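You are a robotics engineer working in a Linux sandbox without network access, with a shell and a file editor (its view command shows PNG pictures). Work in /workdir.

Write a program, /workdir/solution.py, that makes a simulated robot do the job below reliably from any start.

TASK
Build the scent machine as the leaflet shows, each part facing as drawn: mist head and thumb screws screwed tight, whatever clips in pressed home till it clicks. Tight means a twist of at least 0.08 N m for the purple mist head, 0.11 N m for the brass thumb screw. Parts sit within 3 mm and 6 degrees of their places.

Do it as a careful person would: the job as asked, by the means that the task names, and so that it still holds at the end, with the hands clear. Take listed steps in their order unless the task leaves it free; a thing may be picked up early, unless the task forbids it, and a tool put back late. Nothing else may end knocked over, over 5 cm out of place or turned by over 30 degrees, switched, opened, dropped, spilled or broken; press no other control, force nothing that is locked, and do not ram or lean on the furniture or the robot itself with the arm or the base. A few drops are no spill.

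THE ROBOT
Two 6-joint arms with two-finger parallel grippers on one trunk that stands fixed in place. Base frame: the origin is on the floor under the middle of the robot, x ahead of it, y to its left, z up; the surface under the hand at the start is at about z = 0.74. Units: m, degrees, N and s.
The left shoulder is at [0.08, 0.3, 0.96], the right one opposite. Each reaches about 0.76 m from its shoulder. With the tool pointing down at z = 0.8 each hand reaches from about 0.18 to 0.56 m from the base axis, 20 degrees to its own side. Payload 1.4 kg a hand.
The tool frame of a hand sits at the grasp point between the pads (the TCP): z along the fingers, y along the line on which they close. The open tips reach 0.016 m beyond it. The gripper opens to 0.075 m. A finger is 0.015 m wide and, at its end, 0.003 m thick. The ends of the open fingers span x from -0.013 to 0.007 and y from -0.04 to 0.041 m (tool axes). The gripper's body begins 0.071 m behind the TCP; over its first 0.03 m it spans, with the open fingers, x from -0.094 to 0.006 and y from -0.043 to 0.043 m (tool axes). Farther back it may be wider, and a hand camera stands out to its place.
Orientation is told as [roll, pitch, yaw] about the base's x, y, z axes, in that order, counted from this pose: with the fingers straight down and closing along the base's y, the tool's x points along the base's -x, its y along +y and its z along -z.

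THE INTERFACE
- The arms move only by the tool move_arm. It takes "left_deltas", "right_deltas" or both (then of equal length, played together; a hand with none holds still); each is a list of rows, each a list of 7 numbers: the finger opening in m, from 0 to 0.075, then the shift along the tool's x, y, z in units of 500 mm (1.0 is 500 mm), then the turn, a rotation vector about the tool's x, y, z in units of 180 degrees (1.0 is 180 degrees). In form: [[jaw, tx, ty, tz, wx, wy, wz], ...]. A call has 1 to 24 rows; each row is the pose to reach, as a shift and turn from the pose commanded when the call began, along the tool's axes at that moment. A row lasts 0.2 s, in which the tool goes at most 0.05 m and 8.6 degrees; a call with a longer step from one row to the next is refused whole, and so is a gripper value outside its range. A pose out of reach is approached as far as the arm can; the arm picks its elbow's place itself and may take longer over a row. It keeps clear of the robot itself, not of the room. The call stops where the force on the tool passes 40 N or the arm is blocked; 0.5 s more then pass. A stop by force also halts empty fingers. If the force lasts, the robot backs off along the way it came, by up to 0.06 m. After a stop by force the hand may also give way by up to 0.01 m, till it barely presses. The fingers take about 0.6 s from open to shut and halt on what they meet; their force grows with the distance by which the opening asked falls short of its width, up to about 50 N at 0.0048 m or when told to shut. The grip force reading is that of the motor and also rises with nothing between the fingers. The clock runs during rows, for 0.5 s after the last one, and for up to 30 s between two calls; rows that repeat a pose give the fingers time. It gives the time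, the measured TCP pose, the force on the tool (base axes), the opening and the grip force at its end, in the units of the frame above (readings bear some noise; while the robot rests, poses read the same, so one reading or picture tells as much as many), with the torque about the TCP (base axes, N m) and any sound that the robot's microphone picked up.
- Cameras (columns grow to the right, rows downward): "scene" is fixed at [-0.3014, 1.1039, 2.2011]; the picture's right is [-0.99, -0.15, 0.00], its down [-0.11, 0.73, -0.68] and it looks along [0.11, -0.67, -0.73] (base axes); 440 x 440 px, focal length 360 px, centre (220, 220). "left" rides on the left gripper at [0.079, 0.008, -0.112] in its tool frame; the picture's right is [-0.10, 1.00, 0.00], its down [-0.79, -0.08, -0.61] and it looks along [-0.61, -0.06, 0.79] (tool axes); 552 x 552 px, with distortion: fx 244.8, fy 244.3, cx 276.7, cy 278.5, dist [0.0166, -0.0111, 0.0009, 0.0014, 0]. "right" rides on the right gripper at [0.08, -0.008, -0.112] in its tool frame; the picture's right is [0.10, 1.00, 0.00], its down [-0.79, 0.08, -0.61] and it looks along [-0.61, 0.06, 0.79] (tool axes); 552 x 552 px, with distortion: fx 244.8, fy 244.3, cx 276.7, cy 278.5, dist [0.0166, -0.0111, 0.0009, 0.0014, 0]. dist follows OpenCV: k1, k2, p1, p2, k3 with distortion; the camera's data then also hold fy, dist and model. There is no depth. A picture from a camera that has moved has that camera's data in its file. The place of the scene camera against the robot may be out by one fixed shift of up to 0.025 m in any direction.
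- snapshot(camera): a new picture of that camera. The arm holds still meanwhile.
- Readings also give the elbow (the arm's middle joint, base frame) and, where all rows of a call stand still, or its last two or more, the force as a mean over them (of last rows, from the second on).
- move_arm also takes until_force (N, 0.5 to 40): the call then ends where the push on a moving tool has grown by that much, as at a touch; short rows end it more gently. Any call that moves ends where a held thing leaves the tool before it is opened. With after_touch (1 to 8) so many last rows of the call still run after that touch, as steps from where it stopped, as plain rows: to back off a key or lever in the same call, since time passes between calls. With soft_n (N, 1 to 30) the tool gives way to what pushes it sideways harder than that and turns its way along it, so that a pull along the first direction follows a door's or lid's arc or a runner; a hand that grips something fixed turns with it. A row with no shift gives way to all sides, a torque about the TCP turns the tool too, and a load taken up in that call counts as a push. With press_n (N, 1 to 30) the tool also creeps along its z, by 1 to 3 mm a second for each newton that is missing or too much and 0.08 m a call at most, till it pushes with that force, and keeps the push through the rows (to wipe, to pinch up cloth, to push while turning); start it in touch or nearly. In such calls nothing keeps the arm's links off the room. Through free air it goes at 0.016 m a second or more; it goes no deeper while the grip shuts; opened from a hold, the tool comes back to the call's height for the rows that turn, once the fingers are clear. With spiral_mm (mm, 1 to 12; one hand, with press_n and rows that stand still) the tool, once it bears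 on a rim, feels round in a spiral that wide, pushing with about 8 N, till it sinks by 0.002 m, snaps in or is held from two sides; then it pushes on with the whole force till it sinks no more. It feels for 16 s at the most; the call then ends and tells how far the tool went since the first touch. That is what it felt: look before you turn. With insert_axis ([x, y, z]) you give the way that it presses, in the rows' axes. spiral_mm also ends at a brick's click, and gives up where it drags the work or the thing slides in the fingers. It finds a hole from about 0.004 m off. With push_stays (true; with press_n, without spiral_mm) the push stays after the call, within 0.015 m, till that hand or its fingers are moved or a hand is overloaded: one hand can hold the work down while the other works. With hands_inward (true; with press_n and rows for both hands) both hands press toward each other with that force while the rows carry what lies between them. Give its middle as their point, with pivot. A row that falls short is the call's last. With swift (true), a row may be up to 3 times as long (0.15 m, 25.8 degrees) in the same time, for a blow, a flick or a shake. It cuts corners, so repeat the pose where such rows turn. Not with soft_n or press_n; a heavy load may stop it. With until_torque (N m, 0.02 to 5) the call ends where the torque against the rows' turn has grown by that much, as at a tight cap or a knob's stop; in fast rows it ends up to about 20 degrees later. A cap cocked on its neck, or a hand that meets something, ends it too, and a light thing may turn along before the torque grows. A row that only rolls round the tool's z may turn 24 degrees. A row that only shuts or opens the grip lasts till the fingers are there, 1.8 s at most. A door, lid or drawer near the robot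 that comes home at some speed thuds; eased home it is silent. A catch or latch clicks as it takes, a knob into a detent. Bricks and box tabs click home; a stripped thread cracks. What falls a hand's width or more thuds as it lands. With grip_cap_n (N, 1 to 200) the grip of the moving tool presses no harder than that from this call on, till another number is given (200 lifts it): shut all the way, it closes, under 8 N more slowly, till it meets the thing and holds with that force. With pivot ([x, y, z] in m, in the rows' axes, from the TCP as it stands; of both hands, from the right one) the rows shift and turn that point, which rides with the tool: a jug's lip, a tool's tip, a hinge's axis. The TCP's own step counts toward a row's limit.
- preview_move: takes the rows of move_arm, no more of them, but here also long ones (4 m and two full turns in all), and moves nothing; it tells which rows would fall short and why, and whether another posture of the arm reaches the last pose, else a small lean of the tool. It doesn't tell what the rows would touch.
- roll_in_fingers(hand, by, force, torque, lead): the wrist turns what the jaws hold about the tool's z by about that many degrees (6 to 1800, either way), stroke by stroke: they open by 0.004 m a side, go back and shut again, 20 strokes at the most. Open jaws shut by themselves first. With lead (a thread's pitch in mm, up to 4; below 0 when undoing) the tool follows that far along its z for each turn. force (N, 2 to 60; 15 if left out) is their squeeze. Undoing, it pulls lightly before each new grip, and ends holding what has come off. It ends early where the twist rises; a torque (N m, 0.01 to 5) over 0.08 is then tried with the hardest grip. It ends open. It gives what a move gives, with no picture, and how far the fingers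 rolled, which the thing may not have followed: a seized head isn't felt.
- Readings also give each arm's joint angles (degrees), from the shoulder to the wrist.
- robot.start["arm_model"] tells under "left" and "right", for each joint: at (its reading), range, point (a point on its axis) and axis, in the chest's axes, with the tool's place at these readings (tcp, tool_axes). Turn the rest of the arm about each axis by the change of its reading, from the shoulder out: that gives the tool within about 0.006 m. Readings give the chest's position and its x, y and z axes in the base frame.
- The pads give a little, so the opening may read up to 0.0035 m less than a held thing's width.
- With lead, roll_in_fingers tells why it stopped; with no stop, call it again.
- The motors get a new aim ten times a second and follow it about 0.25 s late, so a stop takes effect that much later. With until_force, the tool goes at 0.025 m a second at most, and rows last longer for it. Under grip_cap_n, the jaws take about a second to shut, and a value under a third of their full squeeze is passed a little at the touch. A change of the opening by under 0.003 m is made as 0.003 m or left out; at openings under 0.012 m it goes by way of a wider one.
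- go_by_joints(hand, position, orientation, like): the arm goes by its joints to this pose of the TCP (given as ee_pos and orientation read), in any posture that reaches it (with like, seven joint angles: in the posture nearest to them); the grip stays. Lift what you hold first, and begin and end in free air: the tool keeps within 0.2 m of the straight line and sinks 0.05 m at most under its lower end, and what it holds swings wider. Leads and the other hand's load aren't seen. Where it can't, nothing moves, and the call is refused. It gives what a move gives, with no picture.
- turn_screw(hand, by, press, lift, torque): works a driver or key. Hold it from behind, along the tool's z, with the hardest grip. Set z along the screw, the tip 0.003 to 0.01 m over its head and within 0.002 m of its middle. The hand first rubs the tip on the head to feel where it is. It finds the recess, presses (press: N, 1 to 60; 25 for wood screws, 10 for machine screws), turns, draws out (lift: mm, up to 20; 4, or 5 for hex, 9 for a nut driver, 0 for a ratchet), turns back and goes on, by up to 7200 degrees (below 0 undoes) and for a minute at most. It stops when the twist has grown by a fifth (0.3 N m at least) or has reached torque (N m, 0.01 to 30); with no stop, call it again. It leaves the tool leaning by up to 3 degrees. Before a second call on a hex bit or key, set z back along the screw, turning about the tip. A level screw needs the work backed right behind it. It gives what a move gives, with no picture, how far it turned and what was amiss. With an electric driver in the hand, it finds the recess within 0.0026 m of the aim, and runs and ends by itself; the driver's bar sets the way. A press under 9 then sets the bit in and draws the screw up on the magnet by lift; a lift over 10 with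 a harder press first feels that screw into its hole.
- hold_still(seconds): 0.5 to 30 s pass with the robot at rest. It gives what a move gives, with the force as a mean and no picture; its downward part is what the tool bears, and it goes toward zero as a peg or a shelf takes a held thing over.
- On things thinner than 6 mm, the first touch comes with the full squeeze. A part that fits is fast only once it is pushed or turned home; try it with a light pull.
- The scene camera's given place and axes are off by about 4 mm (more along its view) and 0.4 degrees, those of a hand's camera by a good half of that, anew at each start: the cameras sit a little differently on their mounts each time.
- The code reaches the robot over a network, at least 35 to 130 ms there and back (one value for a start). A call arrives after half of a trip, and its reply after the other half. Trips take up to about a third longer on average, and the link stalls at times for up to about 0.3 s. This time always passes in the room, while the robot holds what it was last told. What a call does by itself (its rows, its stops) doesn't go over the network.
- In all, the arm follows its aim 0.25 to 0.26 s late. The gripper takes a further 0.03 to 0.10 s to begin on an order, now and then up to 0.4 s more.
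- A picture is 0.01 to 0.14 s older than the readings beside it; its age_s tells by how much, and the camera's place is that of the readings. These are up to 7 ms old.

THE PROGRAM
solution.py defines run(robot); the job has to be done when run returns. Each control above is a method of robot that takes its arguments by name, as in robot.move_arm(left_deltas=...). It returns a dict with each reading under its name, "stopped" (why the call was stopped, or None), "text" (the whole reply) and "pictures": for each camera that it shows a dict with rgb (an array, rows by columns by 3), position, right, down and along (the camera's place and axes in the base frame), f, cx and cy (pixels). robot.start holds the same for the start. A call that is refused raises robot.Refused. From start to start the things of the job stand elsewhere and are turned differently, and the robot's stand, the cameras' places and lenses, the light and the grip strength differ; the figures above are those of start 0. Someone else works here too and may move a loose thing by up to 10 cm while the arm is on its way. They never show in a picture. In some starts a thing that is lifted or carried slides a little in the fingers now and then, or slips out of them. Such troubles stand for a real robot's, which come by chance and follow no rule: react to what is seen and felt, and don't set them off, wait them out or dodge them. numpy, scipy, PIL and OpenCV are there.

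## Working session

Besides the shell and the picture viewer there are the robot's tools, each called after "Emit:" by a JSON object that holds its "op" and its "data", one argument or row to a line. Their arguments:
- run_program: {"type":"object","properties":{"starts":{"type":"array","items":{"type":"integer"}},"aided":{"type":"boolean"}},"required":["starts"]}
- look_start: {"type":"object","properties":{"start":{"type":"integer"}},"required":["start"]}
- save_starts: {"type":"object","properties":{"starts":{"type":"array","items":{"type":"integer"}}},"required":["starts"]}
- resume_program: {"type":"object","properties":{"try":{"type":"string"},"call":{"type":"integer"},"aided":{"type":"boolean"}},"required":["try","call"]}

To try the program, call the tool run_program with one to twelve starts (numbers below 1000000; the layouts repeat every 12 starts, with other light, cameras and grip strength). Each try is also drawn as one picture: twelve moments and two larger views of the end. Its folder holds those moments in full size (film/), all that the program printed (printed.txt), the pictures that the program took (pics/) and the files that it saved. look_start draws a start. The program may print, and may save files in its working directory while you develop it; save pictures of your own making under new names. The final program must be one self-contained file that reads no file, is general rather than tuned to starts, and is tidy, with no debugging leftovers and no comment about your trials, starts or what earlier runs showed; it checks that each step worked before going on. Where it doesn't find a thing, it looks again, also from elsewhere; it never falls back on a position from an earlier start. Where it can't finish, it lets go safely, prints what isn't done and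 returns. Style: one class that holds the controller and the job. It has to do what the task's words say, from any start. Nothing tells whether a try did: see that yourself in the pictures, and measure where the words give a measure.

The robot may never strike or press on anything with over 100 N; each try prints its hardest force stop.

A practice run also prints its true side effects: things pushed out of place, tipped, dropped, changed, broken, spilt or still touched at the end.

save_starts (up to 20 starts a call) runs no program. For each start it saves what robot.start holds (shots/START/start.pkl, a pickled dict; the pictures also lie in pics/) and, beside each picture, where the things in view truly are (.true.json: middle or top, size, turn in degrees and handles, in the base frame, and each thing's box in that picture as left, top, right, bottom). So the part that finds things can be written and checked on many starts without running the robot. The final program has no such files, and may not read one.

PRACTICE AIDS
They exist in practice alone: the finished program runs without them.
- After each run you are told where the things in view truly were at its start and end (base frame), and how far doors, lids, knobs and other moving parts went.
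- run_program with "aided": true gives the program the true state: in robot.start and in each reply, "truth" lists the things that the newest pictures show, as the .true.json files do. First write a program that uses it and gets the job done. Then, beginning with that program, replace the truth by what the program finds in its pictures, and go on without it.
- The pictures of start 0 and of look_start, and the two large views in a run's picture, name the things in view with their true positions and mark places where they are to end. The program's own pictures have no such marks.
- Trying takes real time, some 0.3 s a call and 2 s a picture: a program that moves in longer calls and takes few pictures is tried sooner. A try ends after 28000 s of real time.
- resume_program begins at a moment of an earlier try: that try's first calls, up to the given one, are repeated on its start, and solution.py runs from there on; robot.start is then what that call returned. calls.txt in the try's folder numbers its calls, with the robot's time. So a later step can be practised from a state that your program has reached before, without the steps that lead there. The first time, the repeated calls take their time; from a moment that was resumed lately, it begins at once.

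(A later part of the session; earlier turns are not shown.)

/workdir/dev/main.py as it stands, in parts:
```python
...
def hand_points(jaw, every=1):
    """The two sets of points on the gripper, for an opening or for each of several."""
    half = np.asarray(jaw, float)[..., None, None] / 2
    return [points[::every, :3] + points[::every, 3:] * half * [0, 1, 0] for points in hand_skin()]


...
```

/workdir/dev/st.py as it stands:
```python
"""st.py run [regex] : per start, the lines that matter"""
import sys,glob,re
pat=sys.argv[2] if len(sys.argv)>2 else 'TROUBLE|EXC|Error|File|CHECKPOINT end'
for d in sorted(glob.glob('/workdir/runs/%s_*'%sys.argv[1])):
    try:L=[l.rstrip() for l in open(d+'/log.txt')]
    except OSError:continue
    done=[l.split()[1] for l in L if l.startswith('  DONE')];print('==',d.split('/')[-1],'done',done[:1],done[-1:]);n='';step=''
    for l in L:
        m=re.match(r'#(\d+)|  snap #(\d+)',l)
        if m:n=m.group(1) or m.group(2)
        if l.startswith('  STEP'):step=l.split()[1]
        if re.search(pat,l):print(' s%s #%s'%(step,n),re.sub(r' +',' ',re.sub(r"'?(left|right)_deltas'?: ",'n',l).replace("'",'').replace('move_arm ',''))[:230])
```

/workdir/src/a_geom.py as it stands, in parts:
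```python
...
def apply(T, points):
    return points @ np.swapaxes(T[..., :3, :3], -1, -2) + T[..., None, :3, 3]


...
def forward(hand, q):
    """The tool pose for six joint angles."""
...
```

```bash
cd /workdir; python3 dev/lg.py 046_start57 235 262 'anchor|snap|xx' | cut -c1-200 | head -30; grep -n "^#25[5-9]\|^#34[3-6]" runs/046_start57/log.txt | cut -c1-200; cd dev; python3 - <<'E'
from devrun import *
for h,q in (('right',[65.26,82.8,27.73,25.21,113.04,53.36]),('right',[61.56,83.57,23.98,30.12,98.49,52.07]),('right',[28.,67.11,29.32,82.6,89.3,49.81]),('left',[13.81,-19.65,163.04,-6.95,96.62,9.61]),('left',[46.13,-1.74,147.4,-0.38,116.18,37.09]),('left',[-27.9,-10.73,157.36,-6.21,68.21,-23.67])):
    T=forward(h,np.array(q));P=apply(T,np.concatenate(hand_points(75,2)));print(T[:3,3],T[:3,2],P.min(0),P.max(0))
E
sed -n '/^SIDE/,/^def nearest_joints/p' ../src/a_geom.py
```

```text
235 register 3 0.80 1742.95 [ 2.03 0.08 1.82 -0.39 0.1 -0.51]
237 register 3 0.70 1141.49 [-1.25 -1.17 1.73 -0.16 0.21 -0.32]
237 is_in cell 1.20 0.84 [0.32 0.11 5.36 0.21 1.58 1.76]
237 TRUE(ch) cell [-75. 38. 29.] yaw 3 tilt 56.0
#238 t444 l {n2, grip_cap_n: 15} F[-1.0, 0.3, -0.5] w0.2 g0
240 register 4 0.73 1495.18 [ 0.84 1.44 0.93 -0.35 0.29 0.24]
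242 register 1.00 0.77 1446.42 [-0.29 0.03 0.15 0.08 -0.07 0. ]
242 settled [-0.3 -0.2 1.9 -0.0 0.5 0.1]
245 touched [-0.6 -0.4 0.1 -0.2 0.3 -0.0]
246 bear 13 [-5.0 0.2 -7.3 0.2 1.0 -0.1]
248 DONE 1 cell
248 CHECKPOINT s2 call 248 clock 455 real 451 cpu 111
248 STEP 2 cell
252 examine cell [(1.18, 0.84, ([-0.69, 2. , 0.09, 0.64, 0.64, 4.24])), (1.21, 0.84, ([-0.76, 2.05, 0.27, 16.57, 2.1 , 8.05]))]
252 plan cell 5.7 right [] 14.5 [ 7.8 0. -10.5] tilts 48.0 30.0 z 23.2 [inf, 20.1, 5.8, 23.7]
256 before cell 0.66 0.59 [ 1.42 5.55 0.9 -0.05 1.25 -1.63]
259 behind (83.87919064610809, 10.057003510360243) [ 65.2 82.8 27.7 25.2 113.0 53.3] [-0.7 4.4 2.3 3.1 -0.3 -0.0]
259 TROUBLE the right hand did not get through its move (None)
528:#255 t479 move_arm r {'right_deltas': 3} F[-0.9, 0.8, 0.7] w22.4 g0 
532:#257 t480 move_arm r {'right_deltas': 2} F[-3.9, -7.7, 0.6] w22.4 g0 
533:#258 t481 move_arm r {'right_deltas': 4} F[-4.1, -8.7, 3.4] w22.4 g0 
534:#259 t487 move_arm r {'right_deltas': 24} F[-6.1, -7.0, 11.2] w22.3 g0 
664:#344 t648 move_arm r {'right_deltas': 3} F[-4.8, -8.9, 1.8] w30.9 g0 
665:#345 t650 move_arm r {'right_deltas': 7} F[-3.1, -5.3, 8.5] w30.9 g0 
666:#346 t656 move_arm r {'right_deltas': 24} F[-2.1, -3.6, 18.3] w30.9 g0 
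[374.89 305.48  32.54] [ 0.62  0.42 -0.66] [213.21 183.51   2.88] [425.4  348.72 222.32]
[374.33 300.9   34.59] [ 0.45  0.52 -0.73] [222.62 163.85   1.85] [448.1  343.59 230.54]
[475.08 -38.93 114.55] [ 0.01  0.02 -1.  ] [ 373.55 -137.48   97.71] [589.79  22.51 320.29]
[314.81 249.6  103.9 ] [ 0.69 -0.05 -0.72] [152.45 186.54  86.93] [347.58 318.69 306.32]
[306.89 114.68 102.32] [ 0.67 -0.06 -0.74] [145.08  53.1   84.38] [342.3  185.61 306.9 ]
[323.69 388.33 101.  ] [ 0.7  -0.05 -0.72] [161.25 321.68  85.05] [357.14 457.23 302.81]
SIDE = {"left": 1.0, "right": -1.0}
OTHER = {"left": "right", "right": "left"}
TABLE_HEIGHT = 740.0
DOWN = about("y", 180)
JOINT_MIN = np.array([-148.0, -88, 26, -87, 3, -117])
JOINT_MAX = np.array([173.0, 118, 175, 87, 177, 117])
SHOULDER_X, SHOULDER_Y, SHOULDER_Z, SHOULDER_OUT = 60.0, 300.0, 220.0, 20.0
UPPER_ARM, FOREARM, FOREARM_RISE, WRIST = 264.0, 245.0, 60.0, 74.0
WRIST_TO_TCP = np.array([44.0, 0.0, 166.3])
JOINT_STIFFNESS = np.array([80.0, 80, 80, 11, 11, 11])  # N m for each radian


def forward(hand, q):
    """The tool pose for six joint angles."""
    s = SIDE[hand]
    q1, q2, q3, q4, q5, q6 = np.moveaxis(np.asarray(q, float), -1, 0)
    return (at(SHOULDER_X, s * SHOULDER_Y, SHOULDER_Z) @ about("z", -s * q1) @ at(SHOULDER_OUT)
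            @ about("y", q2) @ at(z=UPPER_ARM) @ about("y", q3 - 90) @ at(FOREARM, 0, FOREARM_RISE)
            @ about("y", q4 - 90) @ at(z=-WRIST) @ about("x", s * (q5 - 90)) @ about("z", s * q6)
            @ DOWN @ at(*WRIST_TO_TCP))


def inverse(hand, T, least_bend=0.0):
    """Joint angles for a tool pose, and the room left to the limits (below 0: out of reach)."""
    s, R = SIDE[hand], T[..., :3, :3]
    wrist = T[..., :3, 3] - R @ WRIST_TO_TCP - [SHOULDER_X, s * SHOULDER_Y, SHOULDER_Z]
    heading = np.arctan2(wrist[..., 1], wrist[..., 0])
    c, n = np.cos(heading), np.sin(heading)

    def in_arm_plane(v):
        return v[..., 0] * c + v[..., 1] * n, v[..., 1] * c - v[..., 0] * n, v[..., 2]

    out, left, up = in_arm_plane(R[..., 2])
    roll, pitch = np.arcsin(np.clip(left, -1, 1)), np.arctan2(-out, -up)
    cp, sp = np.cos(pitch), np.sin(pitch)
    out, left, up = in_arm_plane(-R[..., 0])
    spin = np.arctan2(left * np.cos(roll) + (out * sp + up * cp) * np.sin(roll), out * cp - up * sp)
    reach = np.hypot(wrist[..., 0], wrist[..., 1]) - SHOULDER_OUT + WRIST * sp
    height = wrist[..., 2] + WRIST * cp
    lower, span = np.hypot(FOREARM, FOREARM_RISE), np.hypot(reach, height)
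    bend = np.arccos(np.clip((span ** 2 - UPPER_ARM ** 2 - lower ** 2) / (2 * UPPER_ARM * lower),
                             -1, np.cos(np.radians(least_bend))))
    q2 = np.arctan2(reach, height) - np.arctan2(lower * np.sin(bend), UPPER_ARM + lower * np.cos(bend))
    q3 = bend + np.arctan2(FOREARM_RISE, FOREARM)
    q = np.degrees(np.stack([-s * heading, q2, q3, pitch + np.pi - q2 - q3, np.pi / 2 + s * roll, s * spin], -1))
    return q, np.minimum(np.minimum(q - JOINT_MIN, JOINT_MAX - q).min(-1), UPPER_ARM + lower - span)


def nearest_joints(hand, T):
```

```bash
cd /workdir; sed -n '/^def joint_give/,/^def thinned/p' src/a_geom.py | head -90; cat src/e_plan.py
```

```text
def joint_give(hand, q, point):
    """How far the soft joints give for each newton with which a point, given in the tool's axes, bears down."""
    z = apply(forward(hand, q + 0.01 * np.eye(7, 6)), point[None])[:, 0, 2]
    levers = np.degrees((z[6] - z[:6]) / 0.01) / 1000
    return np.degrees(levers / JOINT_STIFFNESS)


def joint_errors(errors, q):
    """What the joint readings miss: an offset each, and the give of the arm under its own weight."""
    upper = np.sin(np.radians(q[..., 1]))
    lower = np.sin(np.radians(q[..., 1] + q[..., 2] - 10))
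    tool = np.sin(np.radians(q[..., 1] + q[..., 2] + q[..., 3]))
    load = np.stack([upper + 0.6 * lower + 0.25 * tool, lower + 0.4 * tool, tool], -1)
    out = errors[:6] + 0 * q
    out[..., 1:4] += errors[6:9] * load
    return out


def true_pose(hand, errors, q):
    """Where the tool truly is. errors: 6 joint offsets, 3 gives, the arm's shift, the fingers' nudge."""
    return at(*errors[9:12]) @ forward(hand, q + joint_errors(errors, q)) @ nudged(np.eye(4), errors[12:])


def joints_for(hand, errors, T):
    """The joint readings at which the tool is truly at T, and the room left to the limits."""
    q, room = inverse(hand, at(*-errors[9:12]) @ T @ inv(nudged(np.eye(4), errors[12:])))
    q = q - joint_errors(errors, q - errors[:6])
    return q, np.minimum(room, np.minimum(q - JOINT_MIN, JOINT_MAX - q).min(-1))


# ---------------------------------------------------------------- solids made of convex pieces


def prism(low, high, colour, sharp=True, rims=True):
    """A convex piece between two rings of corners, both counter-clockwise seen from the second."""
    return SimpleNamespace(corners=np.array([low, high], float), colour=colour, sharp=sharp, rims=rims, depth=0)


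def rectangle(x0, x1, y0, y1, z):
    return [(x0, y0, z), (x1, y0, z), (x1, y1, z), (x0, y1, z)]


def box(length, width, z0, z1, colour, x=0.0, y=0.0):
    sides = x - length / 2, x + length / 2, y - width / 2, y + width / 2
    return prism(rectangle(*sides, z0), rectangle(*sides, z1), colour)


def cylinder(diameter, z0, z1, colour, x=0.0, y=0.0, top=None):
    a = np.radians(np.arange(0, 360, 18) + 9)
    rings = [np.c_[x + 0.504 * d * np.cos(a), y + 0.504 * d * np.sin(a), 0 * a + z]
             for d, z in ((diameter, z0), (top or diameter, z1))]
    return prism(*rings, colour, sharp=False)


def disc(diameter, z, colour, x=0.0, y=0.0):
    """A round mark or hole on an upper face."""
    return cylinder(diameter, z - 0.8, z + 0.1, colour, x, y)


def patch(length, width, z, colour, x=0.0, y=0.0):
    """A square-cornered mark or pocket on an upper face."""
    return box(length, width, z - 0.8, z + 0.1, colour, x, y)


def pocket(mark, depth):
    """Makes a mark the mouth of a pocket."""
    mark.depth = depth
    return mark


def placed(T, pieces):
    return [prism(*apply(T, p.corners), p.colour, p.sharp, p.rims) for p in pieces]


def solid(pieces, spacing=1.5):
    """Bounding planes and edge samples of a union of convex pieces."""
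    planes, edges, count, faces = [], [], 0, 2 + max(piece.corners.shape[1] for piece in pieces)
    for piece in pieces:
        low, high = piece.corners
        n = len(low)
        ring, on = np.arange(n), (np.arange(n) + 1) % n
        side = unit(np.cross(low[on] - low, high - low))
        up = np.tile(unit(np.cross(low[1] - low[0], low[2] - low[1])), (n, 1))
        normals = np.r_[side, up[:1], -up[:1]]
        planes.append(np.resize(np.c_[normals, (normals * np.r_[low, high[:1], low[:1]]).sum(1)], (faces, 4)))
        kinds = [(on, on + n, side, side[on], (piece.sharp, False))]
        if piece.rims:
            kinds += [(ring, on, side, -up, (True, True)), (ring + n, on + n, side, up, (True, True))]
        edges += [np.c_[a + count, b + count, n1, n2, np.tile(flags, (n, 1))] for a, b, n1, n2, flags in kinds]
        count += 2 * n
# ---------------------------------------------------------------- room for the gripper

MAP_CORNER, MAP_SIZE = np.array([150.0, -800.0]), (900, 1600)  # one cell a millimetre


def relief_of(things):
    """The height of the highest thing over each spot of the table."""
    relief = np.zeros(MAP_SIZE, "u1")
    for thing in things:
        layer, slices = np.zeros_like(relief), []
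        for piece in thing.shape.pieces:
            rings = apply(thing.T, piece.corners)
            if np.ptp(rings[..., 2], axis=1).max() > 2 or norm(np.ptp(rings.mean(1), axis=0)[:2]) > 2:
                rings = np.linspace(rings, np.roll(rings, 1, 1), 12)
                rings = np.linspace(rings[:, 0], rings[:, 1], 24)
            corners = rings.reshape(-1, 3)
            top = corners[:, 2].max()
            for z in top - 2 * np.unique((top - corners[:, 2]) // 2):
                slices.append((z, z - piece.depth, corners[corners[:, 2] > z - 2.01, :2]))
        for _, z, corners in sorted(slices, key=lambda s: s[0]):
            outline = cv2.convexHull(np.round(8 * (corners - MAP_CORNER)[:, ::-1]).astype("i4"))
            cv2.fillConvexPoly(layer, outline, int(np.clip(round(z), 0, 255)), shift=3)
        relief = np.maximum(relief, layer)
    return relief


def widened(relief, radius):
    """A relief whose heights reach that much farther sideways, or less far if the radius is below 0."""
    kernel = cv2.getStructuringElement(cv2.MORPH_ELLIPSE, (2 * abs(radius) + 1,) * 2)
    return (cv2.dilate if radius > 0 else cv2.erode)(relief, kernel)


def height(relief, points):
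    k = np.clip(points[..., :2] - MAP_CORNER + 0.5, 0, np.subtract(MAP_SIZE, 1)).astype(np.intp)
    return relief[k[..., 0], k[..., 1]]


def gap_over(relief, points):
    """How far the lowest of each set of points stays above a relief."""
    return (points[..., 2] - height(relief, points)).min(-1)


@lru_cache
def hull_points(kind):
    return skin(SHAPES[kind].pieces, min(SHAPES[kind].radius / 3.5, 14))


def unrest(ground, kind, T):
    """By how much a part at each pose would hover over the ground or stick in it."""
    points = apply(T, hull_points(kind))
    return np.maximum(gap_over(ground.wide, points) - 1.5, 0) + np.maximum(-gap_over(ground.narrow, points) - 1.5, 0)


def oddness(kind, T):
    """How unusual it is for a part to lie at T."""
    up = T[2, :3]
    square = [np.abs(SYMMETRY[kind][:, :3, :3] @ turn[2, :3] - up).max(1).min() < 0.1 for turn in RESTING[kind]]
    tumbled = 0.1 - 0.07 * any(square) + (kind in ("bottle", "pump", "nozzle")) * (0.1 + 0.3 * (up[2] < -0.5))
    return tumbled * (not square[0]) + 0.25 * (T[2, 3] > 70)


@lru_cache
def hand_skin():
    """Points on the shut gripper, near its tips and farther back; a fourth number tells which finger each is on."""
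    tips, shanks = finger_pieces(0, 3), finger_pieces(0)
    near = skin(tips, 3.5)
    far = skin([piece for piece in shanks if piece.corners[..., 2].max() < -8], 9)
    body = skin(HAND_BODY, 16)
    return (np.c_[near, np.where(near[:, 1] < 0, -1, 1)],
            np.r_[np.c_[far, np.sign(far[:, 1])], np.c_[body, np.zeros(len(body))]])


def hand_points(jaw, every=1):
    """The two sets of points on the gripper, for an opening or for each of several."""
    half = np.asarray(jaw, float)[..., None, None] / 2
    return [points[::every, :3] + points[::every, 3:] * half * [0, 1, 0] for points in hand_skin()]


def crowding(room, T, jaw, give=0.0):
    """A price for how tightly the gripper is hemmed in at each pose; infinite where it collides.

    give: by how much the fingertips may be aimed into what lies under them, as the arm is soft.
    """
    price, jaw = np.full(len(T), np.inf), np.broadcast_to(jaw, len(T))
    left = np.flatnonzero(gap_over(room[1], apply(T, hand_points(jaw, 9)[0])) > -give)
    near, far = (apply(T[left], points) for points in hand_points(jaw[left]))
    for fine, coarse, gap, cost in ((1, 5, 0.5 - give, 3), (1, 5, 0.5, 1.5), (3, 8, 0.5, 0.5), (6, 12, 0.5, 0)):
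        free = (gap_over(room[fine], near) >= gap) & (gap_over(room[coarse], far) >= coarse / 2)
        left, near, far = left[free], near[free], far[free]
        price[left] = cost
    return price


def hands_apart(relative, jaw, other_jaw):
    """The gap between a gripper and another one at each of these poses relative to it."""
    points = apply(relative, np.concatenate(hand_points(other_jaw, 3), -2))
    folded = points.copy()
    folded[..., 1] = np.abs(points[..., 1]) - np.asarray(jaw)[..., None] / 2
    depth = depth_in(ONE_FINGER, folded) + np.clip(-0.15 * (points[..., 2] + 10), 0, 8)
    return -np.maximum(depth, depth_in(BODY, points) + 10).max(-1)


def stepped(A, B, shift, turn):
    """Poses along the straight way from A to B, at most that far and that many degrees apart."""
    distance, angle = apart(A, B)
    count = int(max(distance / shift, angle / turn)) + 1
    return nudged(A, np.outer(np.arange(1, count + 1) / count, step_between(A, B)))


def thinned(path, shift, turn):
    """As few poses of a dense path as keep the steps within these limits."""
    distance, angle = apart(path[:-1], path[1:])
    progress = np.r_[0, np.cumsum(np.maximum(distance / shift, angle / turn))]
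    marks = np.linspace(0, progress[-1], int(progress[-1]) + 2)[1:]
    k = np.clip(np.searchsorted(progress, marks), 1, len(path) - 1)
    share = (marks - progress[k - 1]) / np.maximum(progress[k] - progress[k - 1], 1e-9)
    return nudged(path[k - 1], share[:, None] * step_between(path[k - 1], path[k]))
```

```bash
cd /workdir; python3 dev/st.py 046 '  stand|plan [0-9]|TRUE chassis' | cut -c1-150; grep -h "TRUE chassis" runs/046_start57/log.txt | head -3;  python3 dev/lg.py 046_start57 1495 1530 'anchor|snap|xx|held' | cut -c1-200 | head -30
```

```text
== 046_start54 done ['0'] ['17']
 s #112  stand [145.67] 25.36
 s #112  plan 51.39 left 604 [440. 110. 0. 0. 0. -90.]
 s #162  stand [21.07] 20.36
== 046_start55 done ['0'] ['4']
 s #110  stand [294.83] 29.84
 s #110  plan 61.25 left 1847 [440. 20. 0. 0. 0. -90.]
 s #156  stand [33.71] 24.84
 s #156  plan 50.25 left 605 [440. 20. 0. 0. 0. -90.]
 s #180  stand [21.9] 24.84
== 046_start56 done ['0'] ['14']
 s #110  stand [97.78] 18.49
 s #110  plan 37.94 left 603 [430. 90. 0. 0. 0. -90.]
 s #133  stand [16.43] 18.49
== 046_start57 done ['0'] ['13']
 s #106  stand [132.29] 19.36
 s #106  plan 39.89 right 1842 [430. -80. 0. 0. 0. -90.]
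 s #127  stand [21.8] 19.36
 s #127  plan 39.38 right 604 [430. -80. 0. 0. 0. -90.]
 s #148  stand [16.64] 19.36
== 046_start58 done ['0'] ['17']
 s #102  stand [475.1] 8.86
 s #102  plan 19.78 right 1849 [400. -90. 0. 0. 0. -90.]
 s #126  stand [11.93] 8.86
 s #126  plan 18.38 right 604 [400. -90. 0. 0. 0. -90.]
 s #147  stand [6.4] 8.86
== 046_start59 done ['0'] ['17']
 s #110  stand [355.68] 18.19
 s #110  plan 38.07 left 3449 [430. 40. 0. 0. 0. -90.]
 s #135  stand [15.02] 18.19
1496 register 1 0.84 336.57 [-0.15 0.05 0.13 0.03 0.06 0.09]
1499 settled [ 0.1 0.3 0.6 0.0 0. -0.0]
1500 register 1 0.83 327.71 [ 0.18 0.16 0.39 0.09 -0.08 -0.12]
1500 settled [ 0.0 0.5 0.1 -0.0 0.0 0.1]
1500 TRUE(ch) screw [-34. 47. 99.] yaw -97 tilt 2.0
1506 bear 7 [-0.4 -1.3 -1.5 -0.5 0.1 -0.0]
1506 lift [-0.2 -0.7 0.0]
1511 register 3 0.63 324.08 [-0.48 0.55 2.11 0.43 0.13 -0.01]
1513 register 3 0.62 227.30 [ 0.87 -2.47 0.83 0.4 -0.34 -0.6 ]
1513 is_in screw 1.28 0.82 [ 0.59 -1.61 5.16 -0.28 -0.4 3.49]
1513 TRUE(ch) screw [-35. 48. 83.] yaw -96 tilt 0.0
#1514 t2497 r {n20} F[-5.0, -2.9, -0.7] w33.7 g0 stops so far: 1, the hardest at 40 N | row 19 (right hand): the force on the tool passed its limit at 40 N (the readings are from after the stop)
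1514 behind (46.19416362247876, 8.023356101990549) [28. 67.1 29.3 82.6 89.3 49.8] [-0.2 6.0 -1.5 3.5 0.4 -0.0]
1514 TROUBLE the right hand did not get through its move (row 19 (right hand): the force on the tool passed its limit at 40 N (the readings are from after the stop); the commanded pose is now the meas
#1515 t2498 go_by_joints l {} F[0.7, 0.7, -0.9] w74.6 g0 stops so far: 1, the hardest at 40 N
#1516 t2499 go_by_joints r {} F[-4.1, -1.8, -1.1] w33.7 g0 stops so far: 1, the hardest at 40 N
#1517 t2500 r {n2} F[1.0, -0.3, -0.4] w43.5 g0 stops so far: 1, the hardest at 40 N
#1518 t2501 r {n5} F[7.4, 4.9, 1.4] w43.7 g0 stops so far: 1, the hardest at 40 N
#1519 t2504 r {n12} F[1.5, 1.9, 1.2] w74.6 g0 stops so far: 1, the hardest at 40 N
1520 register 3 0.74 318.02 [ 0.8 0.23 -0.04 0.36 -0.38 0.55]
#1521 t2508 r {n15} F[3.6, 1.2, 0.9] w74.6 g0 stops so far: 1, the hardest at 40 N
1522 register 3 0.75 287.58 [-0.1 -0.03 1.22 0.35 0.01 0.05]
1522 is_in screw 1.36 0.86 [ 0.64 -0.59 4.49 0.76 0.17 1.65]
1522 TRUE(ch) screw [-35. 48. 83.] yaw -96 tilt 0.0
1522 TROUBLE the screw is too far off to be turned
#1523 t2509 go_by_joints l {} F[0.0, -0.2, 0.0] w74.6 g0 stops so far: 1, the hardest at 40 N
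#1524 t2510 go_by_joints r {} F[-0.7, -0.3, 0.9] w74.6 g0 stops so far: 1, the hardest at 40 N
#1525 t2511 r {n2} F[0.2, 0.6, -0.4] w74.6 g0 stops so far: 1, the hardest at 40 N
#1526 t2513 r {n5} F[2.2, 0.1, -0.8] w74.6 g0 stops so far: 1, the hardest at 40 N
#1527 t2514 r {n3} F[0.3, -0.6, -0.1] w74.6 g0 stops so far: 1, the hardest at 40 N
```

```bash
cd /workdir; python3 dev/lg.py 046_start57 480 700 'anchor|snap|settled|register|lift|bear|slid |dip' | cut -c1-170 | head -50; python3 dev/lg.py 046_start57 486 580 >/dev/null
```

```text
484 touched [ 1.2 -0.2 1.4 -0.0 -0.1 0.2]
487 DONE 3 cell
487 CHECKPOINT s4 call 487 clock 880 real 734 cpu 162
487 STEP 4 card
491 examine card [(1.15, 0.8, ([-2.09, -1.74, 1.29, 0.12, -0.1 , -0.43])), (1.14, 0.8, ([-2.16, -1.78, 1.39, 0.1 , -0.1 , -0.43]))]
491 plan card 19.0 bold right 2 38 [-5.0 7.2 -0. ] tilts 49.6 90.0 z 27.0 [inf, inf, inf, 24.7, 19.0]
493 before card 0.00 0.00 [0. 0. 0. 0. 0. 0.]
493 TROUBLE the card is not where it was
501 examine card [(1.1, 0.77, ([-0.44, -0.98, 0.47, 0.17, 0.11, 0.33])), (1.1, 0.77, ([-0.35, -0.98, 0.4 , 0.18, 0.11, 0.34]))]
501 plan card 19.6 bold right 2 38 [-5.0 7.2 -0. ] tilts 49.4 90.0 z 27.0 [inf, inf, inf, 24.7, 19.6]
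503 before card 0.00 0.00 [0. 0. 0. 0. 0. 0.]
503 TROUBLE the card is not where it was
511 examine card [(1.18, 0.81, ([ 0.16, -0.44, 0.03, -0.19, -0.06, -0.23])), (1.04, 0.72, ([ 4.67, 2.01, -2.76, 1.95, -1.67, 2.63]))]
511 plan card 19.6 bold right 2 38 [-5.0 7.2 -0. ] tilts 49.6 90.0 z 27.0 [inf, inf, inf, 24.5, 19.7]
513 before card 0.00 0.00 [0. 0. 0. 0. 0. 0.]
513 TROUBLE the card is not where it was
521 examine card [(1.09, 0.82, ([-1.46, 1.76, 0.54, -0.09, 0.12, -0.16])), (1.08, 0.81, ([-1.11, 1.79, 0.29, -0.07, 0.08, -0.14]))]
521 plan card 20.3 bold right 2 38 [-6.6 5.9 -0. ] tilts 49.7 90.0 z 27.0 [inf, inf, inf, 25.0, 20.4]
523 before card 0.00 0.00 [0. 0. 0. 0. 0. 0.]
523 TROUBLE the card is not where it was
531 examine card [(1.12, 0.79, ([ 0.64, -1.34, -0.03, 0.28, 0.05, 0.33])), (1.12, 0.78, ([ 0.84, -1.35, -0.18, 0.28, 0.03, 0.32]))]
531 plan card 20.0 bold right 2 38 [-5.0 7.2 -0. ] tilts 49.4 90.0 z 27.0 [inf, inf, inf, 25.2, 20.0]
533 before card 0.00 0.00 [0. 0. 0. 0. 0. 0.]
533 TROUBLE the card is not where it was
541 examine card [(1.09, 0.78, ([ 0.12, -0.04, 0. , -0.04, -0.07, -0.06])), (0.97, 0.7, ([ 4.43, 1.3 , -2.64, 1.8 , -1.79, 2.3 ]))]
541 plan card 27.5 bold right None 50 [0. 5.9 2.6] tilts 44.6 140.0 z 27.0 [inf, inf, inf, 27.5, inf]
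543 before card 0.76 0.74 [-1.98 1.79 1.62 -1.86 -0.5 -2.76]
#550 t990 r {n2, grip_cap_n: 45} F[-0.5, 0.1, 1.0] w51.9 g50
552 held card 0.81 0.70 [ 0.56 -0.3 -0.68 1.5 0.46 -1.38]
552 TROUBLE the card has to be taken in another way
556 put down 3.2 [ 602. -184. 9.1]
570 examine card [(0.85, 0.49, ([ 0.39, -0.06, 0.65, -4.47, -3.94, 10.45])), (1.28, 0.84, ([ -2.52, 0.02, -0.35, -5.19, -13.76, 12.71]))]
570 plan card 13.6 bold right 2 50 [ 0. 13.0 11.2] tilts 9.0 100.0 z 27.0 [inf, inf, inf, 21.4, 13.7]
572 before card 1.28 0.83 [ 4.49 -0.09 -0.43 0.22 -0.45 0.18]
#576 t1032 r {n2, grip_cap_n: 45} F[-0.7, -1.1, 9.5] w5.3 g50
576 TROUBLE the fingers shut to 5 mm on the card
584 examine card [(0.81, 0.5, ([-7.48, 1.72, 2.07, 1.12, -0.07, 4.69])), (1.19, 0.83, ([-18.48, 0.32, 1.01, 0.42, -0.09, 5.27]))]
584 plan card 13.6 bold right 2 50 [0. 9.8 6.8] tilts 19.1 110.0 z 27.0 [inf, inf, inf, 21.0, 13.7]
586 before card 1.24 0.81 [ 5.41 1.29 -2.79 -0.58 0.08 0.29]
#590 t1057 r {n2, grip_cap_n: 45} F[2.6, 0.5, 2.0] w48.6 g50
592 held card 1.19 0.76 [-0.22 0.26 0.45 3.47 -0.37 -1.97]
592 handover 1.5 [520. -50. 150.] [ 0.3 0.8 -0.5 ] [ 0.6 -0.7 -0.1] 50
597 held card 1.29 0.81 [-0.16 0.23 0.37 3.48 -0.66 -1.93]
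599 before card 1.03 0.68 [ 1.62 -4.54 0.91 -3.59 0.28 -0.51]
#604 t1089 l {n2, grip_cap_n: 45} F[-0.7, 0.2, 0.2] w58.0 g50
604 TROUBLE the fingers shut to 58 mm on the card
612 put down 1.8 [ 562. -308. 15.]
626 examine card [(1.3, 0.88, ([ -0.22, 1.49, -1.36, -13.63, -7.08, -0.68])), (0.79, 0.48, ([ -1.1 , 3.12, 2.16, 3.05, 29.26, 175.33]))]
626 plan card 8.9 bold right 2 38 [-0.4 11.0 -0. ] tilts 5.4 90.0 z 27.0 [inf, inf, inf, 21.2, 9.0]
628 before card 1.35 0.92 [ 0.14 -1.1 -0.5 -0.36 -1.16 -0.23]
```

View /workdir/pics/m.png

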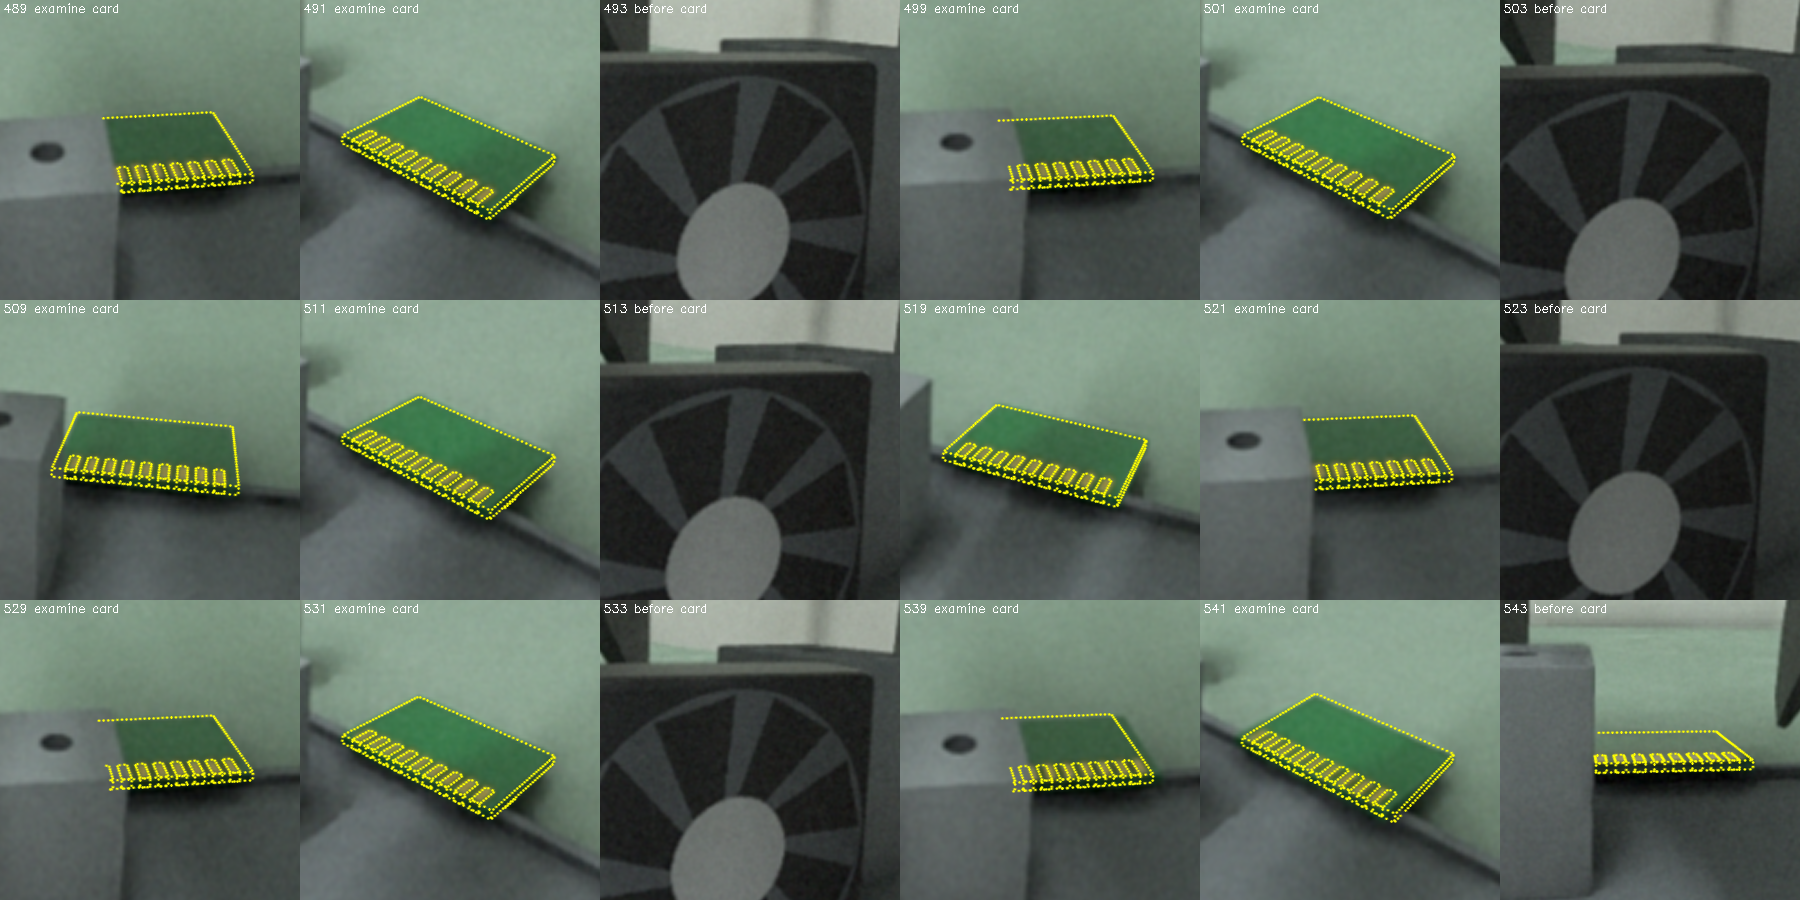

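```bash
cd /workdir; for a in "54 585 603" "54 755 770" "54 1344 1353" "56 868 885" "58 355 370" "58 1095 1102" "58 1380 1425"; do set -- $a; echo "== $a"; python3 dev/lg.py 046_start$1 $2 $3 'anchor|snap|settled|lift|bear|slid |dip|turned|CHECK' | cut -c1-140 | tail -9; done; python3 - <<'E'
import cv2,glob,numpy as np
F=[]
for r,pat in ((54,'*lost*'),(56,'*lost*'),(54,'1352*'),(54,'1350*'),(58,'1101*'),(58,'1099*'),(58,'1603*'),(58,'1601*'),(58,'1615*'),(58,'1651*'),(59,'0385*'),(59,'0383*'),(59,'0980*'),(59,'0978*'),(54,'0602*'),(58,'0369*')):F+=sorted(glob.glob('/workdir/runs/046_start%d/c/%s'%(r,pat)))[:1]
ims=[cv2.imread(f) for f in F]
while len(ims)%6:ims.append(ims[0]*0)
cv2.imwrite('/workdir/pics/m.png',np.vstack([np.hstack(ims[i:i+6]) for i in range(0,len(ims),6)]))
E
```

```text
== 54 585 603
585 examine pump [(0.8, 0.62, ([-0.03, 0.08, -0.02, 0.37, -0.29, -0.56])), (0.82, 0.64, ([ 0.11, -0.19, -0.18, 0.37, -3.25, -90.39]))]
585 plan pump 2.4 right [] 27 [-6.8 0. 16.7] tilts 30.1 30.0 z 29.0 [4.5, 21.6, 2.5, 20.2]
588 before pump 0.72 0.67 [-1.2 2.92 -0.45 -2.14 2.32 0.08]
#595 t966 r {n2, grip_cap_n: 45} F[-2.5, 0.1, 0.7] w25.8 g43
602 register 5 0.73 755.85 [-0.09 0.43 1.37 0.46 0.15 -0. ]
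602 held pump 0.73 0.75 [-0.1 -0.06 0.17 0.12 0.01 -0.16]
602 TROUBLE the pump cannot be put in as it is held
== 54 755 770
764 register 3 0.55 582.21 [-0.38 0.07 1.76 0.37 0.21 0. ]
764 register 6 0.47 659.25 [-0.37 0.93 2.73 1.23 0.27 -0.11]
764 register 12 0.47 659.25 [-0.38 0.94 2.72 1.23 0.27 -0.11]
764 TROUBLE the machine is not where it was
== 54 1344 1353
1346 is_in screw 1.29 0.79 [ 0.59 0.53 0.01 -1.6 -0.29 0.35]
1346 TRUE(ch) screw [-34.3 48.2 79. ] yaw 56 tilt 0.0
1346 TRUE(ch) screw [ 95.3 -48.3 79. ] yaw 35 tilt 0.0
1346 DONE 15 screw
1346 STEP 16 wheel
1350 examine wheel [(0.95, 0.67, ([-0.08, -0.43, -0.02, -1.01, 1.51, -0.53])), (0.97, 0.67, ([ -0.14, -0.45, 0.02, 3.66, -1.52, -164.5 ]))]
1350 plan wheel 2.0 left [] 22 [-3.7 0. 13.5] tilts 10.5 10.0 z 87.0 [2.0, 21.8, inf, inf]
1352 before wheel 0.58 0.41 [ 0.47 -0.32 -0.3 0.08 -0.22 0.08]
1352 TROUBLE the wheel is not where it was
== 56 868 885
#872 t1444 l {n2, grip_cap_n: 30} F[2.1, 0.0, 0.1] w28.8 g26
#873 t1447 l {n11, until_torque: 0.092} F[-1.0, 0.6, 1.7] w28.8 g32
877 register 1.00 0.25 799.07 [ 0.38 -0.71 -0.26 -0.38 -0.32 0.45]
877 register 6 0.45 756.97 [ 1.98 0.88 -3.68 -0.44 0.19 0.5 ]
877 register 12 0.17 954.53 [ 2.73 -13.42 -1.34 0.89 -0.31 -1.01]
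877 TROUBLE the machine is not where it was
885 large chassis (0.7607775072262258, ([ 1.61, 2.58, -0.39, 0.1 , -0.04, 0.1]))
== 58 355 370
369 register 4 0.77 1092.63 [-0.29 -0.45 0.53 -0.14 0.08 0.08]
369 held cell 1.14 0.86 [-2.34 0.59 1.98 -0.03 2.88 0.49]
369 TROUBLE the cell cannot be put in as it is held
== 58 1095 1102
1099 examine screw [(1.19, 0.84, ([-0.35, -0.14, 0.47, -0.31, 0.45, -0.47])), (1.2, 0.84, ([-0.52, -0.02, 0.65, -0.2 , 0.53, -4.58]))]
1099 plan screw 4.3 right [] 20.0 [ 5.6 0. 11.4 ] tilts 39.5 40.0 z 86.0 [inf, inf, 4.3, 21.4]
1101 before screw 0.00 0.00 [0. 0. 0. 0. 0. 0.]
1101 TROUBLE the screw is not where it was
== 58 1380 1425
1408 TRUE(ch) screw [ 96.1 -48.6 96. ] yaw 45 tilt 2.0
1408 TRUE(ch) screw [-34.1 48.6 79. ] yaw 78 tilt 0.0
#1414 t2306 r {n6, press_n: 7, spiral_mm: 6} F[-2.1, 1.5, 9.1] w18.4 g43 the right went: [0.001, -0.0003, -0.0001]
1420 register 3 0.78 481.28 [ 1.18 -1.23 0.57 0.36 -0.49 -0.73]
1422 register 3 0.75 473.41 [-0.83 1.56 -0. 0.59 -0.53 -0.1 ]
1422 is_in screw 1.35 0.90 [ 0.01 0.43 4.37 -0.02 0.08 -10.56]
1422 TRUE(ch) screw [ 95.1 -48.6 83. ] yaw 46 tilt 0.0
1422 TRUE(ch) screw [-34.1 47.6 79. ] yaw 78 tilt 0.0
1422 TROUBLE the screw does not sit in its place
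```

View /workdir/pics/m.png

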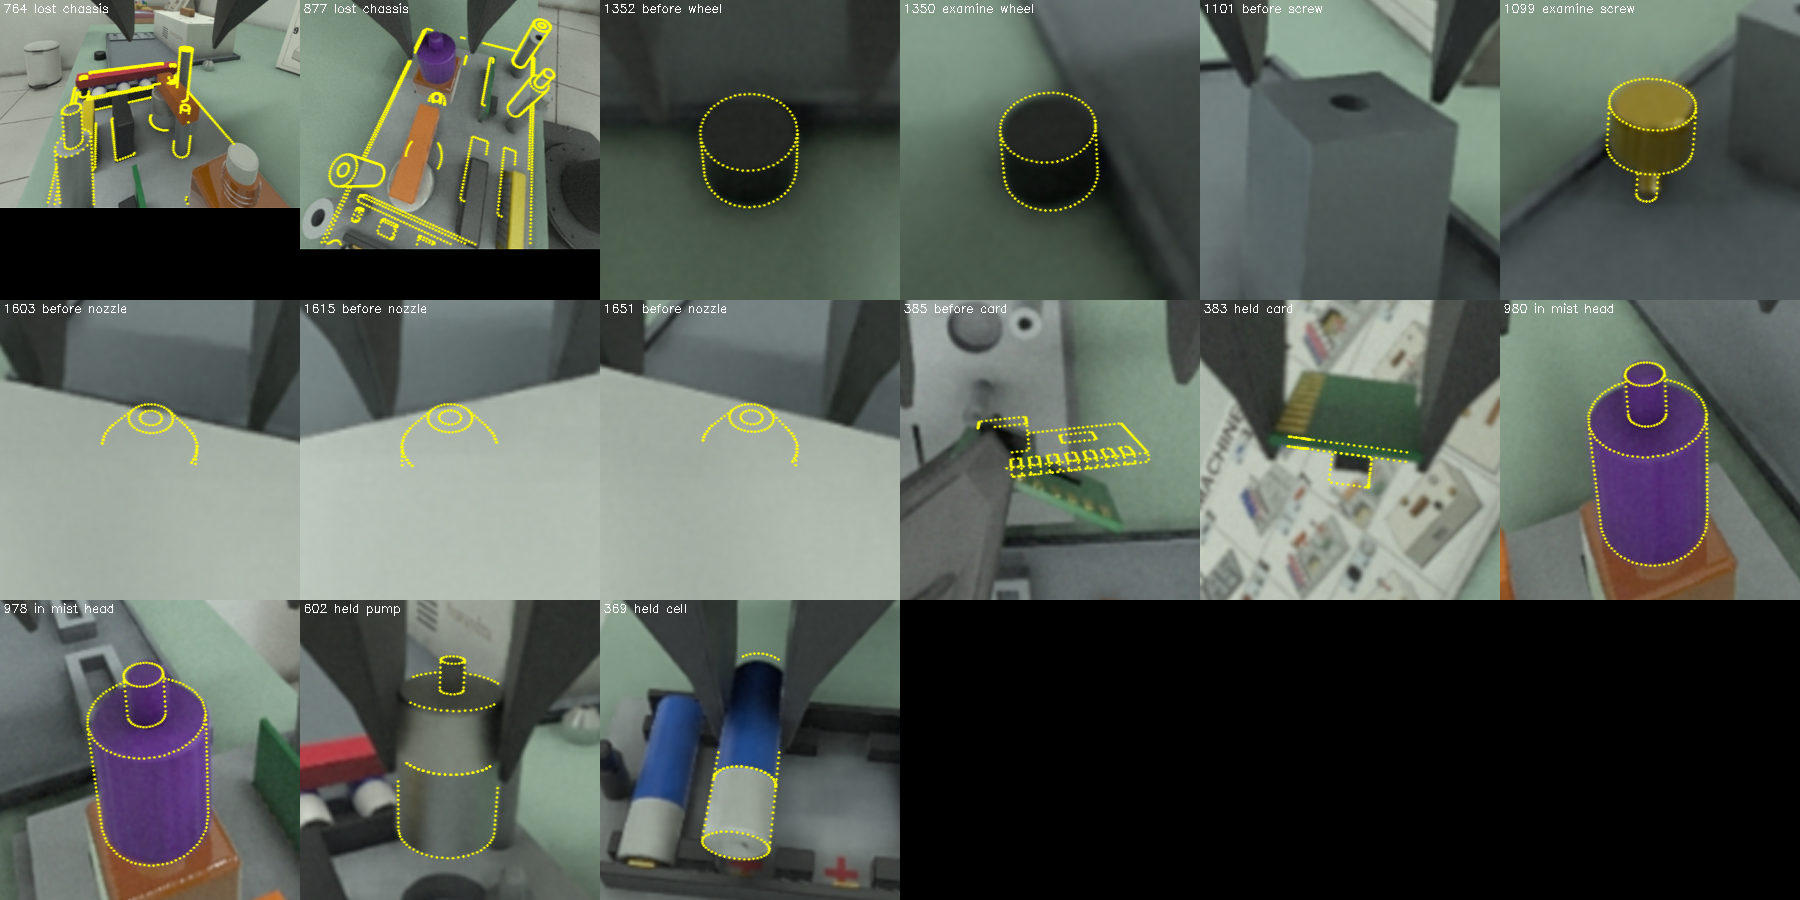

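```bash
cd /workdir; grep -n "^POSSIBLE\|LIKELY =\|SURE =\|LIKELY, SURE" src/*.py; for a in "59 976 981" "59 1165 1176" "57 935 1010" "58 1240 1300" "59 376 432"; do set -- $a; echo "== $a"; python3 dev/lg.py 046_start$1 $2 $3 'anchor|snap|settled|bear|CHECK|register' | cut -c1-150 | tail -22; done
```

```text
== 59 976 981
980 is_in mist head 1.11 0.66 [ 0.81 -1.13 4.58 0.17 0.42 -7.89]
980 TRUE(ch) mist head [68. 26. 70.] yaw -101 tilt 0.0
980 TROUBLE the mist head does not sit in its place
== 59 1165 1176
#1169 t1949 l {n2, grip_cap_n: 200} F[-1.1, 1.5, 1.9] w18.5 g58
#1170 t1959 l {n24, until_torque: 0.1265} F[-0.8, 0.7, -2.2] w18.2 g57 row 24 (left hand): the torque grew by the amount asked
1170 turned 176.2 18.9 [0.17, 0.32, -0.0]
#1172 t1964 l {n20, until_torque: 0.2} F[2.3, -2.1, 1.3] w18.2 g58
1172 turned 19.5 19.2 [0.11, 0.31, 0.0]
1174 TROUBLE a move of the left hand was refused (row 1 steps farther than a row can; nothing moved)
== 57 935 1010
956 lift [ 1.8 -0.2 8.7]
956 lift [ 2.0 -1.8 11.3]
962 dip -1 [ 0.8 -2.7 10.2 -5.9 -0.2 -0.2]
964 slid [-0. -1.9 10.2 -6.3 -0.0 0.0]
965 slid [-1.3 1.3 9.1 -7.9 0.4 -0.3]
966 slid [-0.0 -2.1 10.7 -1.7 -0.2 -0.1]
969 lift [ 0.2 -2.5 11. ]
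970 lift [-0.0 -2.6 12. ]
972 held fan 0.89 0.78 [ 0.44 -0.08 3.1 0.08 3.36 0.04]
977 held fan 0.74 0.62 [ 1.98 -0.14 1.81 1.69 5.12 -1.34] slid 0.86 [ 4.58 -0.91 2.53 0.29 10.56 0.05]
983 held fan 0.59 0.56 [ 2.56 0.03 1.36 0.03 5.78 -0.16] slid 0.70 [ 0.47 0.08 0.31 0.09 -1.7 -0.2 ]
986 TRUE(ch) fan [-11. -24. 37.] yaw -180 tilt 5.0
988 lift [-0.2 0.7 13.1]
988 lift [-0.3 1.4 12.2]
995 dip 1 [ 1.2 2.9 10.2 6.5 -0.3 -0.0]
997 slid [ 0.2 3.0 10.3 6.1 0.1 -0.0]
998 slid [ 0.6 -4.3 8.9 7.3 -0.1 0.2]
999 slid [-0.3 -1.7 10.8 0.7 -0.1 -0.0]
1002 lift [ 0.9 -2.1 11.1]
1003 lift [ 0.7 -2.0 12.2]
1008 held fan 0.76 0.64 [ 0.79 0.15 2.55 0.34 3.41 -0.29] slid 0.84 [-0.48 0.21 1.71 0.23 0.56 -0.39]
1008 TROUBLE the fan does not go in
== 58 1240 1300
1245 is_in screw 1.37 0.87 [ 0.58 0.74 3.91 0.44 -0.01 -0.81]
1245 TRUE(ch) screw [-34.1 48.6 83. ] yaw 99 tilt 0.0
#1251 t1982 r {n2, grip_cap_n: 200} F[0.6, 1.1, 1.1] w18.4 g55
#1252 t1991 r {n24, until_torque: 0.1265} F[1.9, 0.4, 2.6] w18.4 g55
1252 turned 179.8 19.5 [-0.06, 0.06, 0.0]
#1259 t2001 r {n2, grip_cap_n: 200} F[1.0, -0.4, 0.2] w18.4 g55
#1260 t2009 r {n24, until_torque: 0.1265} F[-0.2, -0.9, 1.3] w18.4 g55
1260 turned 179.4 19.2 [0.16, -0.16, 0.0]
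#1268 t2020 r {n2, grip_cap_n: 200} F[-1.0, -0.6, -0.1] w18.4 g55
#1269 t2028 r {n24, until_torque: 0.1265} F[5.8, 3.1, 3.6] w18.4 g55
1269 turned 179.7 20.7 [-0.13, 0.07, 0.0]
#1278 t2039 r {n2, grip_cap_n: 200} F[-2.5, -1.1, 0.5] w18.4 g55
#1279 t2046 r {n24, until_torque: 0.1265} F[-0.6, -0.9, 1.4] w18.4 g55
1279 turned 179.1 21.1 [0.03, 0.02, 0.0]
#1287 t2057 r {n2, grip_cap_n: 200} F[1.3, 1.1, 0.9] w18.4 g55
#1288 t2065 r {n24, until_torque: 0.1265} F[4.2, 3.0, 3.0] w18.0 g56
1288 turned 180.0 19.3 [-0.02, -0.01, 0.0]
#1295 t2075 r {n2, grip_cap_n: 200} F[0.4, 1.0, -0.2] w18.4 g55
#1296 t2083 r {n24, until_torque: 0.1265} F[1.4, 0.6, 2.3] w18.4 g54
1296 turned 179.4 19.5 [0.08, -0.25, 0.0]
== 59 376 432
379 held card 0.68 0.64 [ 0.24 0.01 0.08 -0.24 -0.6 0.5 ] slid 1.05 [ 9.05 0.02 7.8 -1.85 28.14 1.88]
379 handover 4.0 [460. 50. 150.] [ 0.8 0.4 -0.2] [-0.0 -0.8 -0.5] 50
383 held card 0.88 0.65 [-0.39 0.1 0.16 -0.25 -0.47 0.09]
385 before card 0.28 0.21 [ 0.91 -7.27 2.85 0.27 1.37 0.78]
385 TROUBLE the card is not where it was
393 put down 8.6 [ 590. -264. 20.2]
408 examine card [(0.96, 0.61, ([ 4.62, 5.68, 1.15, -10.07, 7.31, 1.17])), (1.15, 0.74, ([ 6.05, 8.02, 0.11, -12.8 , 8.21, 1.03]))]
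408 plan card 8.8 bold right 1 50 [ 0. 11.7 -15.8] tilts 19.1 110.0 z 27.0 [inf, inf, inf, 21.3, 8.9]
410 before card 1.09 0.70 [-0.52 -1.3 -0.04 -0.53 -0.03 -0.83]
#414 t715 r {n2, grip_cap_n: 45} F[2.4, 0.0, 1.5] w0.0 g23
414 TROUBLE the fingers shut to 0 mm on the card
422 examine card [(0.64, 0.39, ([ 5.28, 5.39, 1.96, 0.73, -0.22, 1.85])), (1.1, 0.7, ([ 10.02, 13.89, 2.04, 0.27, -15.76, 4.33]))]
422 plan card 10.9 bold right 1 50 [ 0. 9.8 -15.1] tilts 33.4 110.0 z 27.0 [inf, inf, inf, 22.9, 10.9]
424 before card 1.14 0.72 [-0.19 0.37 -0.11 -0.29 0.69 -0.05]
#431 t741 r {n2, grip_cap_n: 45} F[-9.4, -1.3, 14.0] w10.6 g37
431 TROUBLE the fingers shut to 11 mm on the card
```

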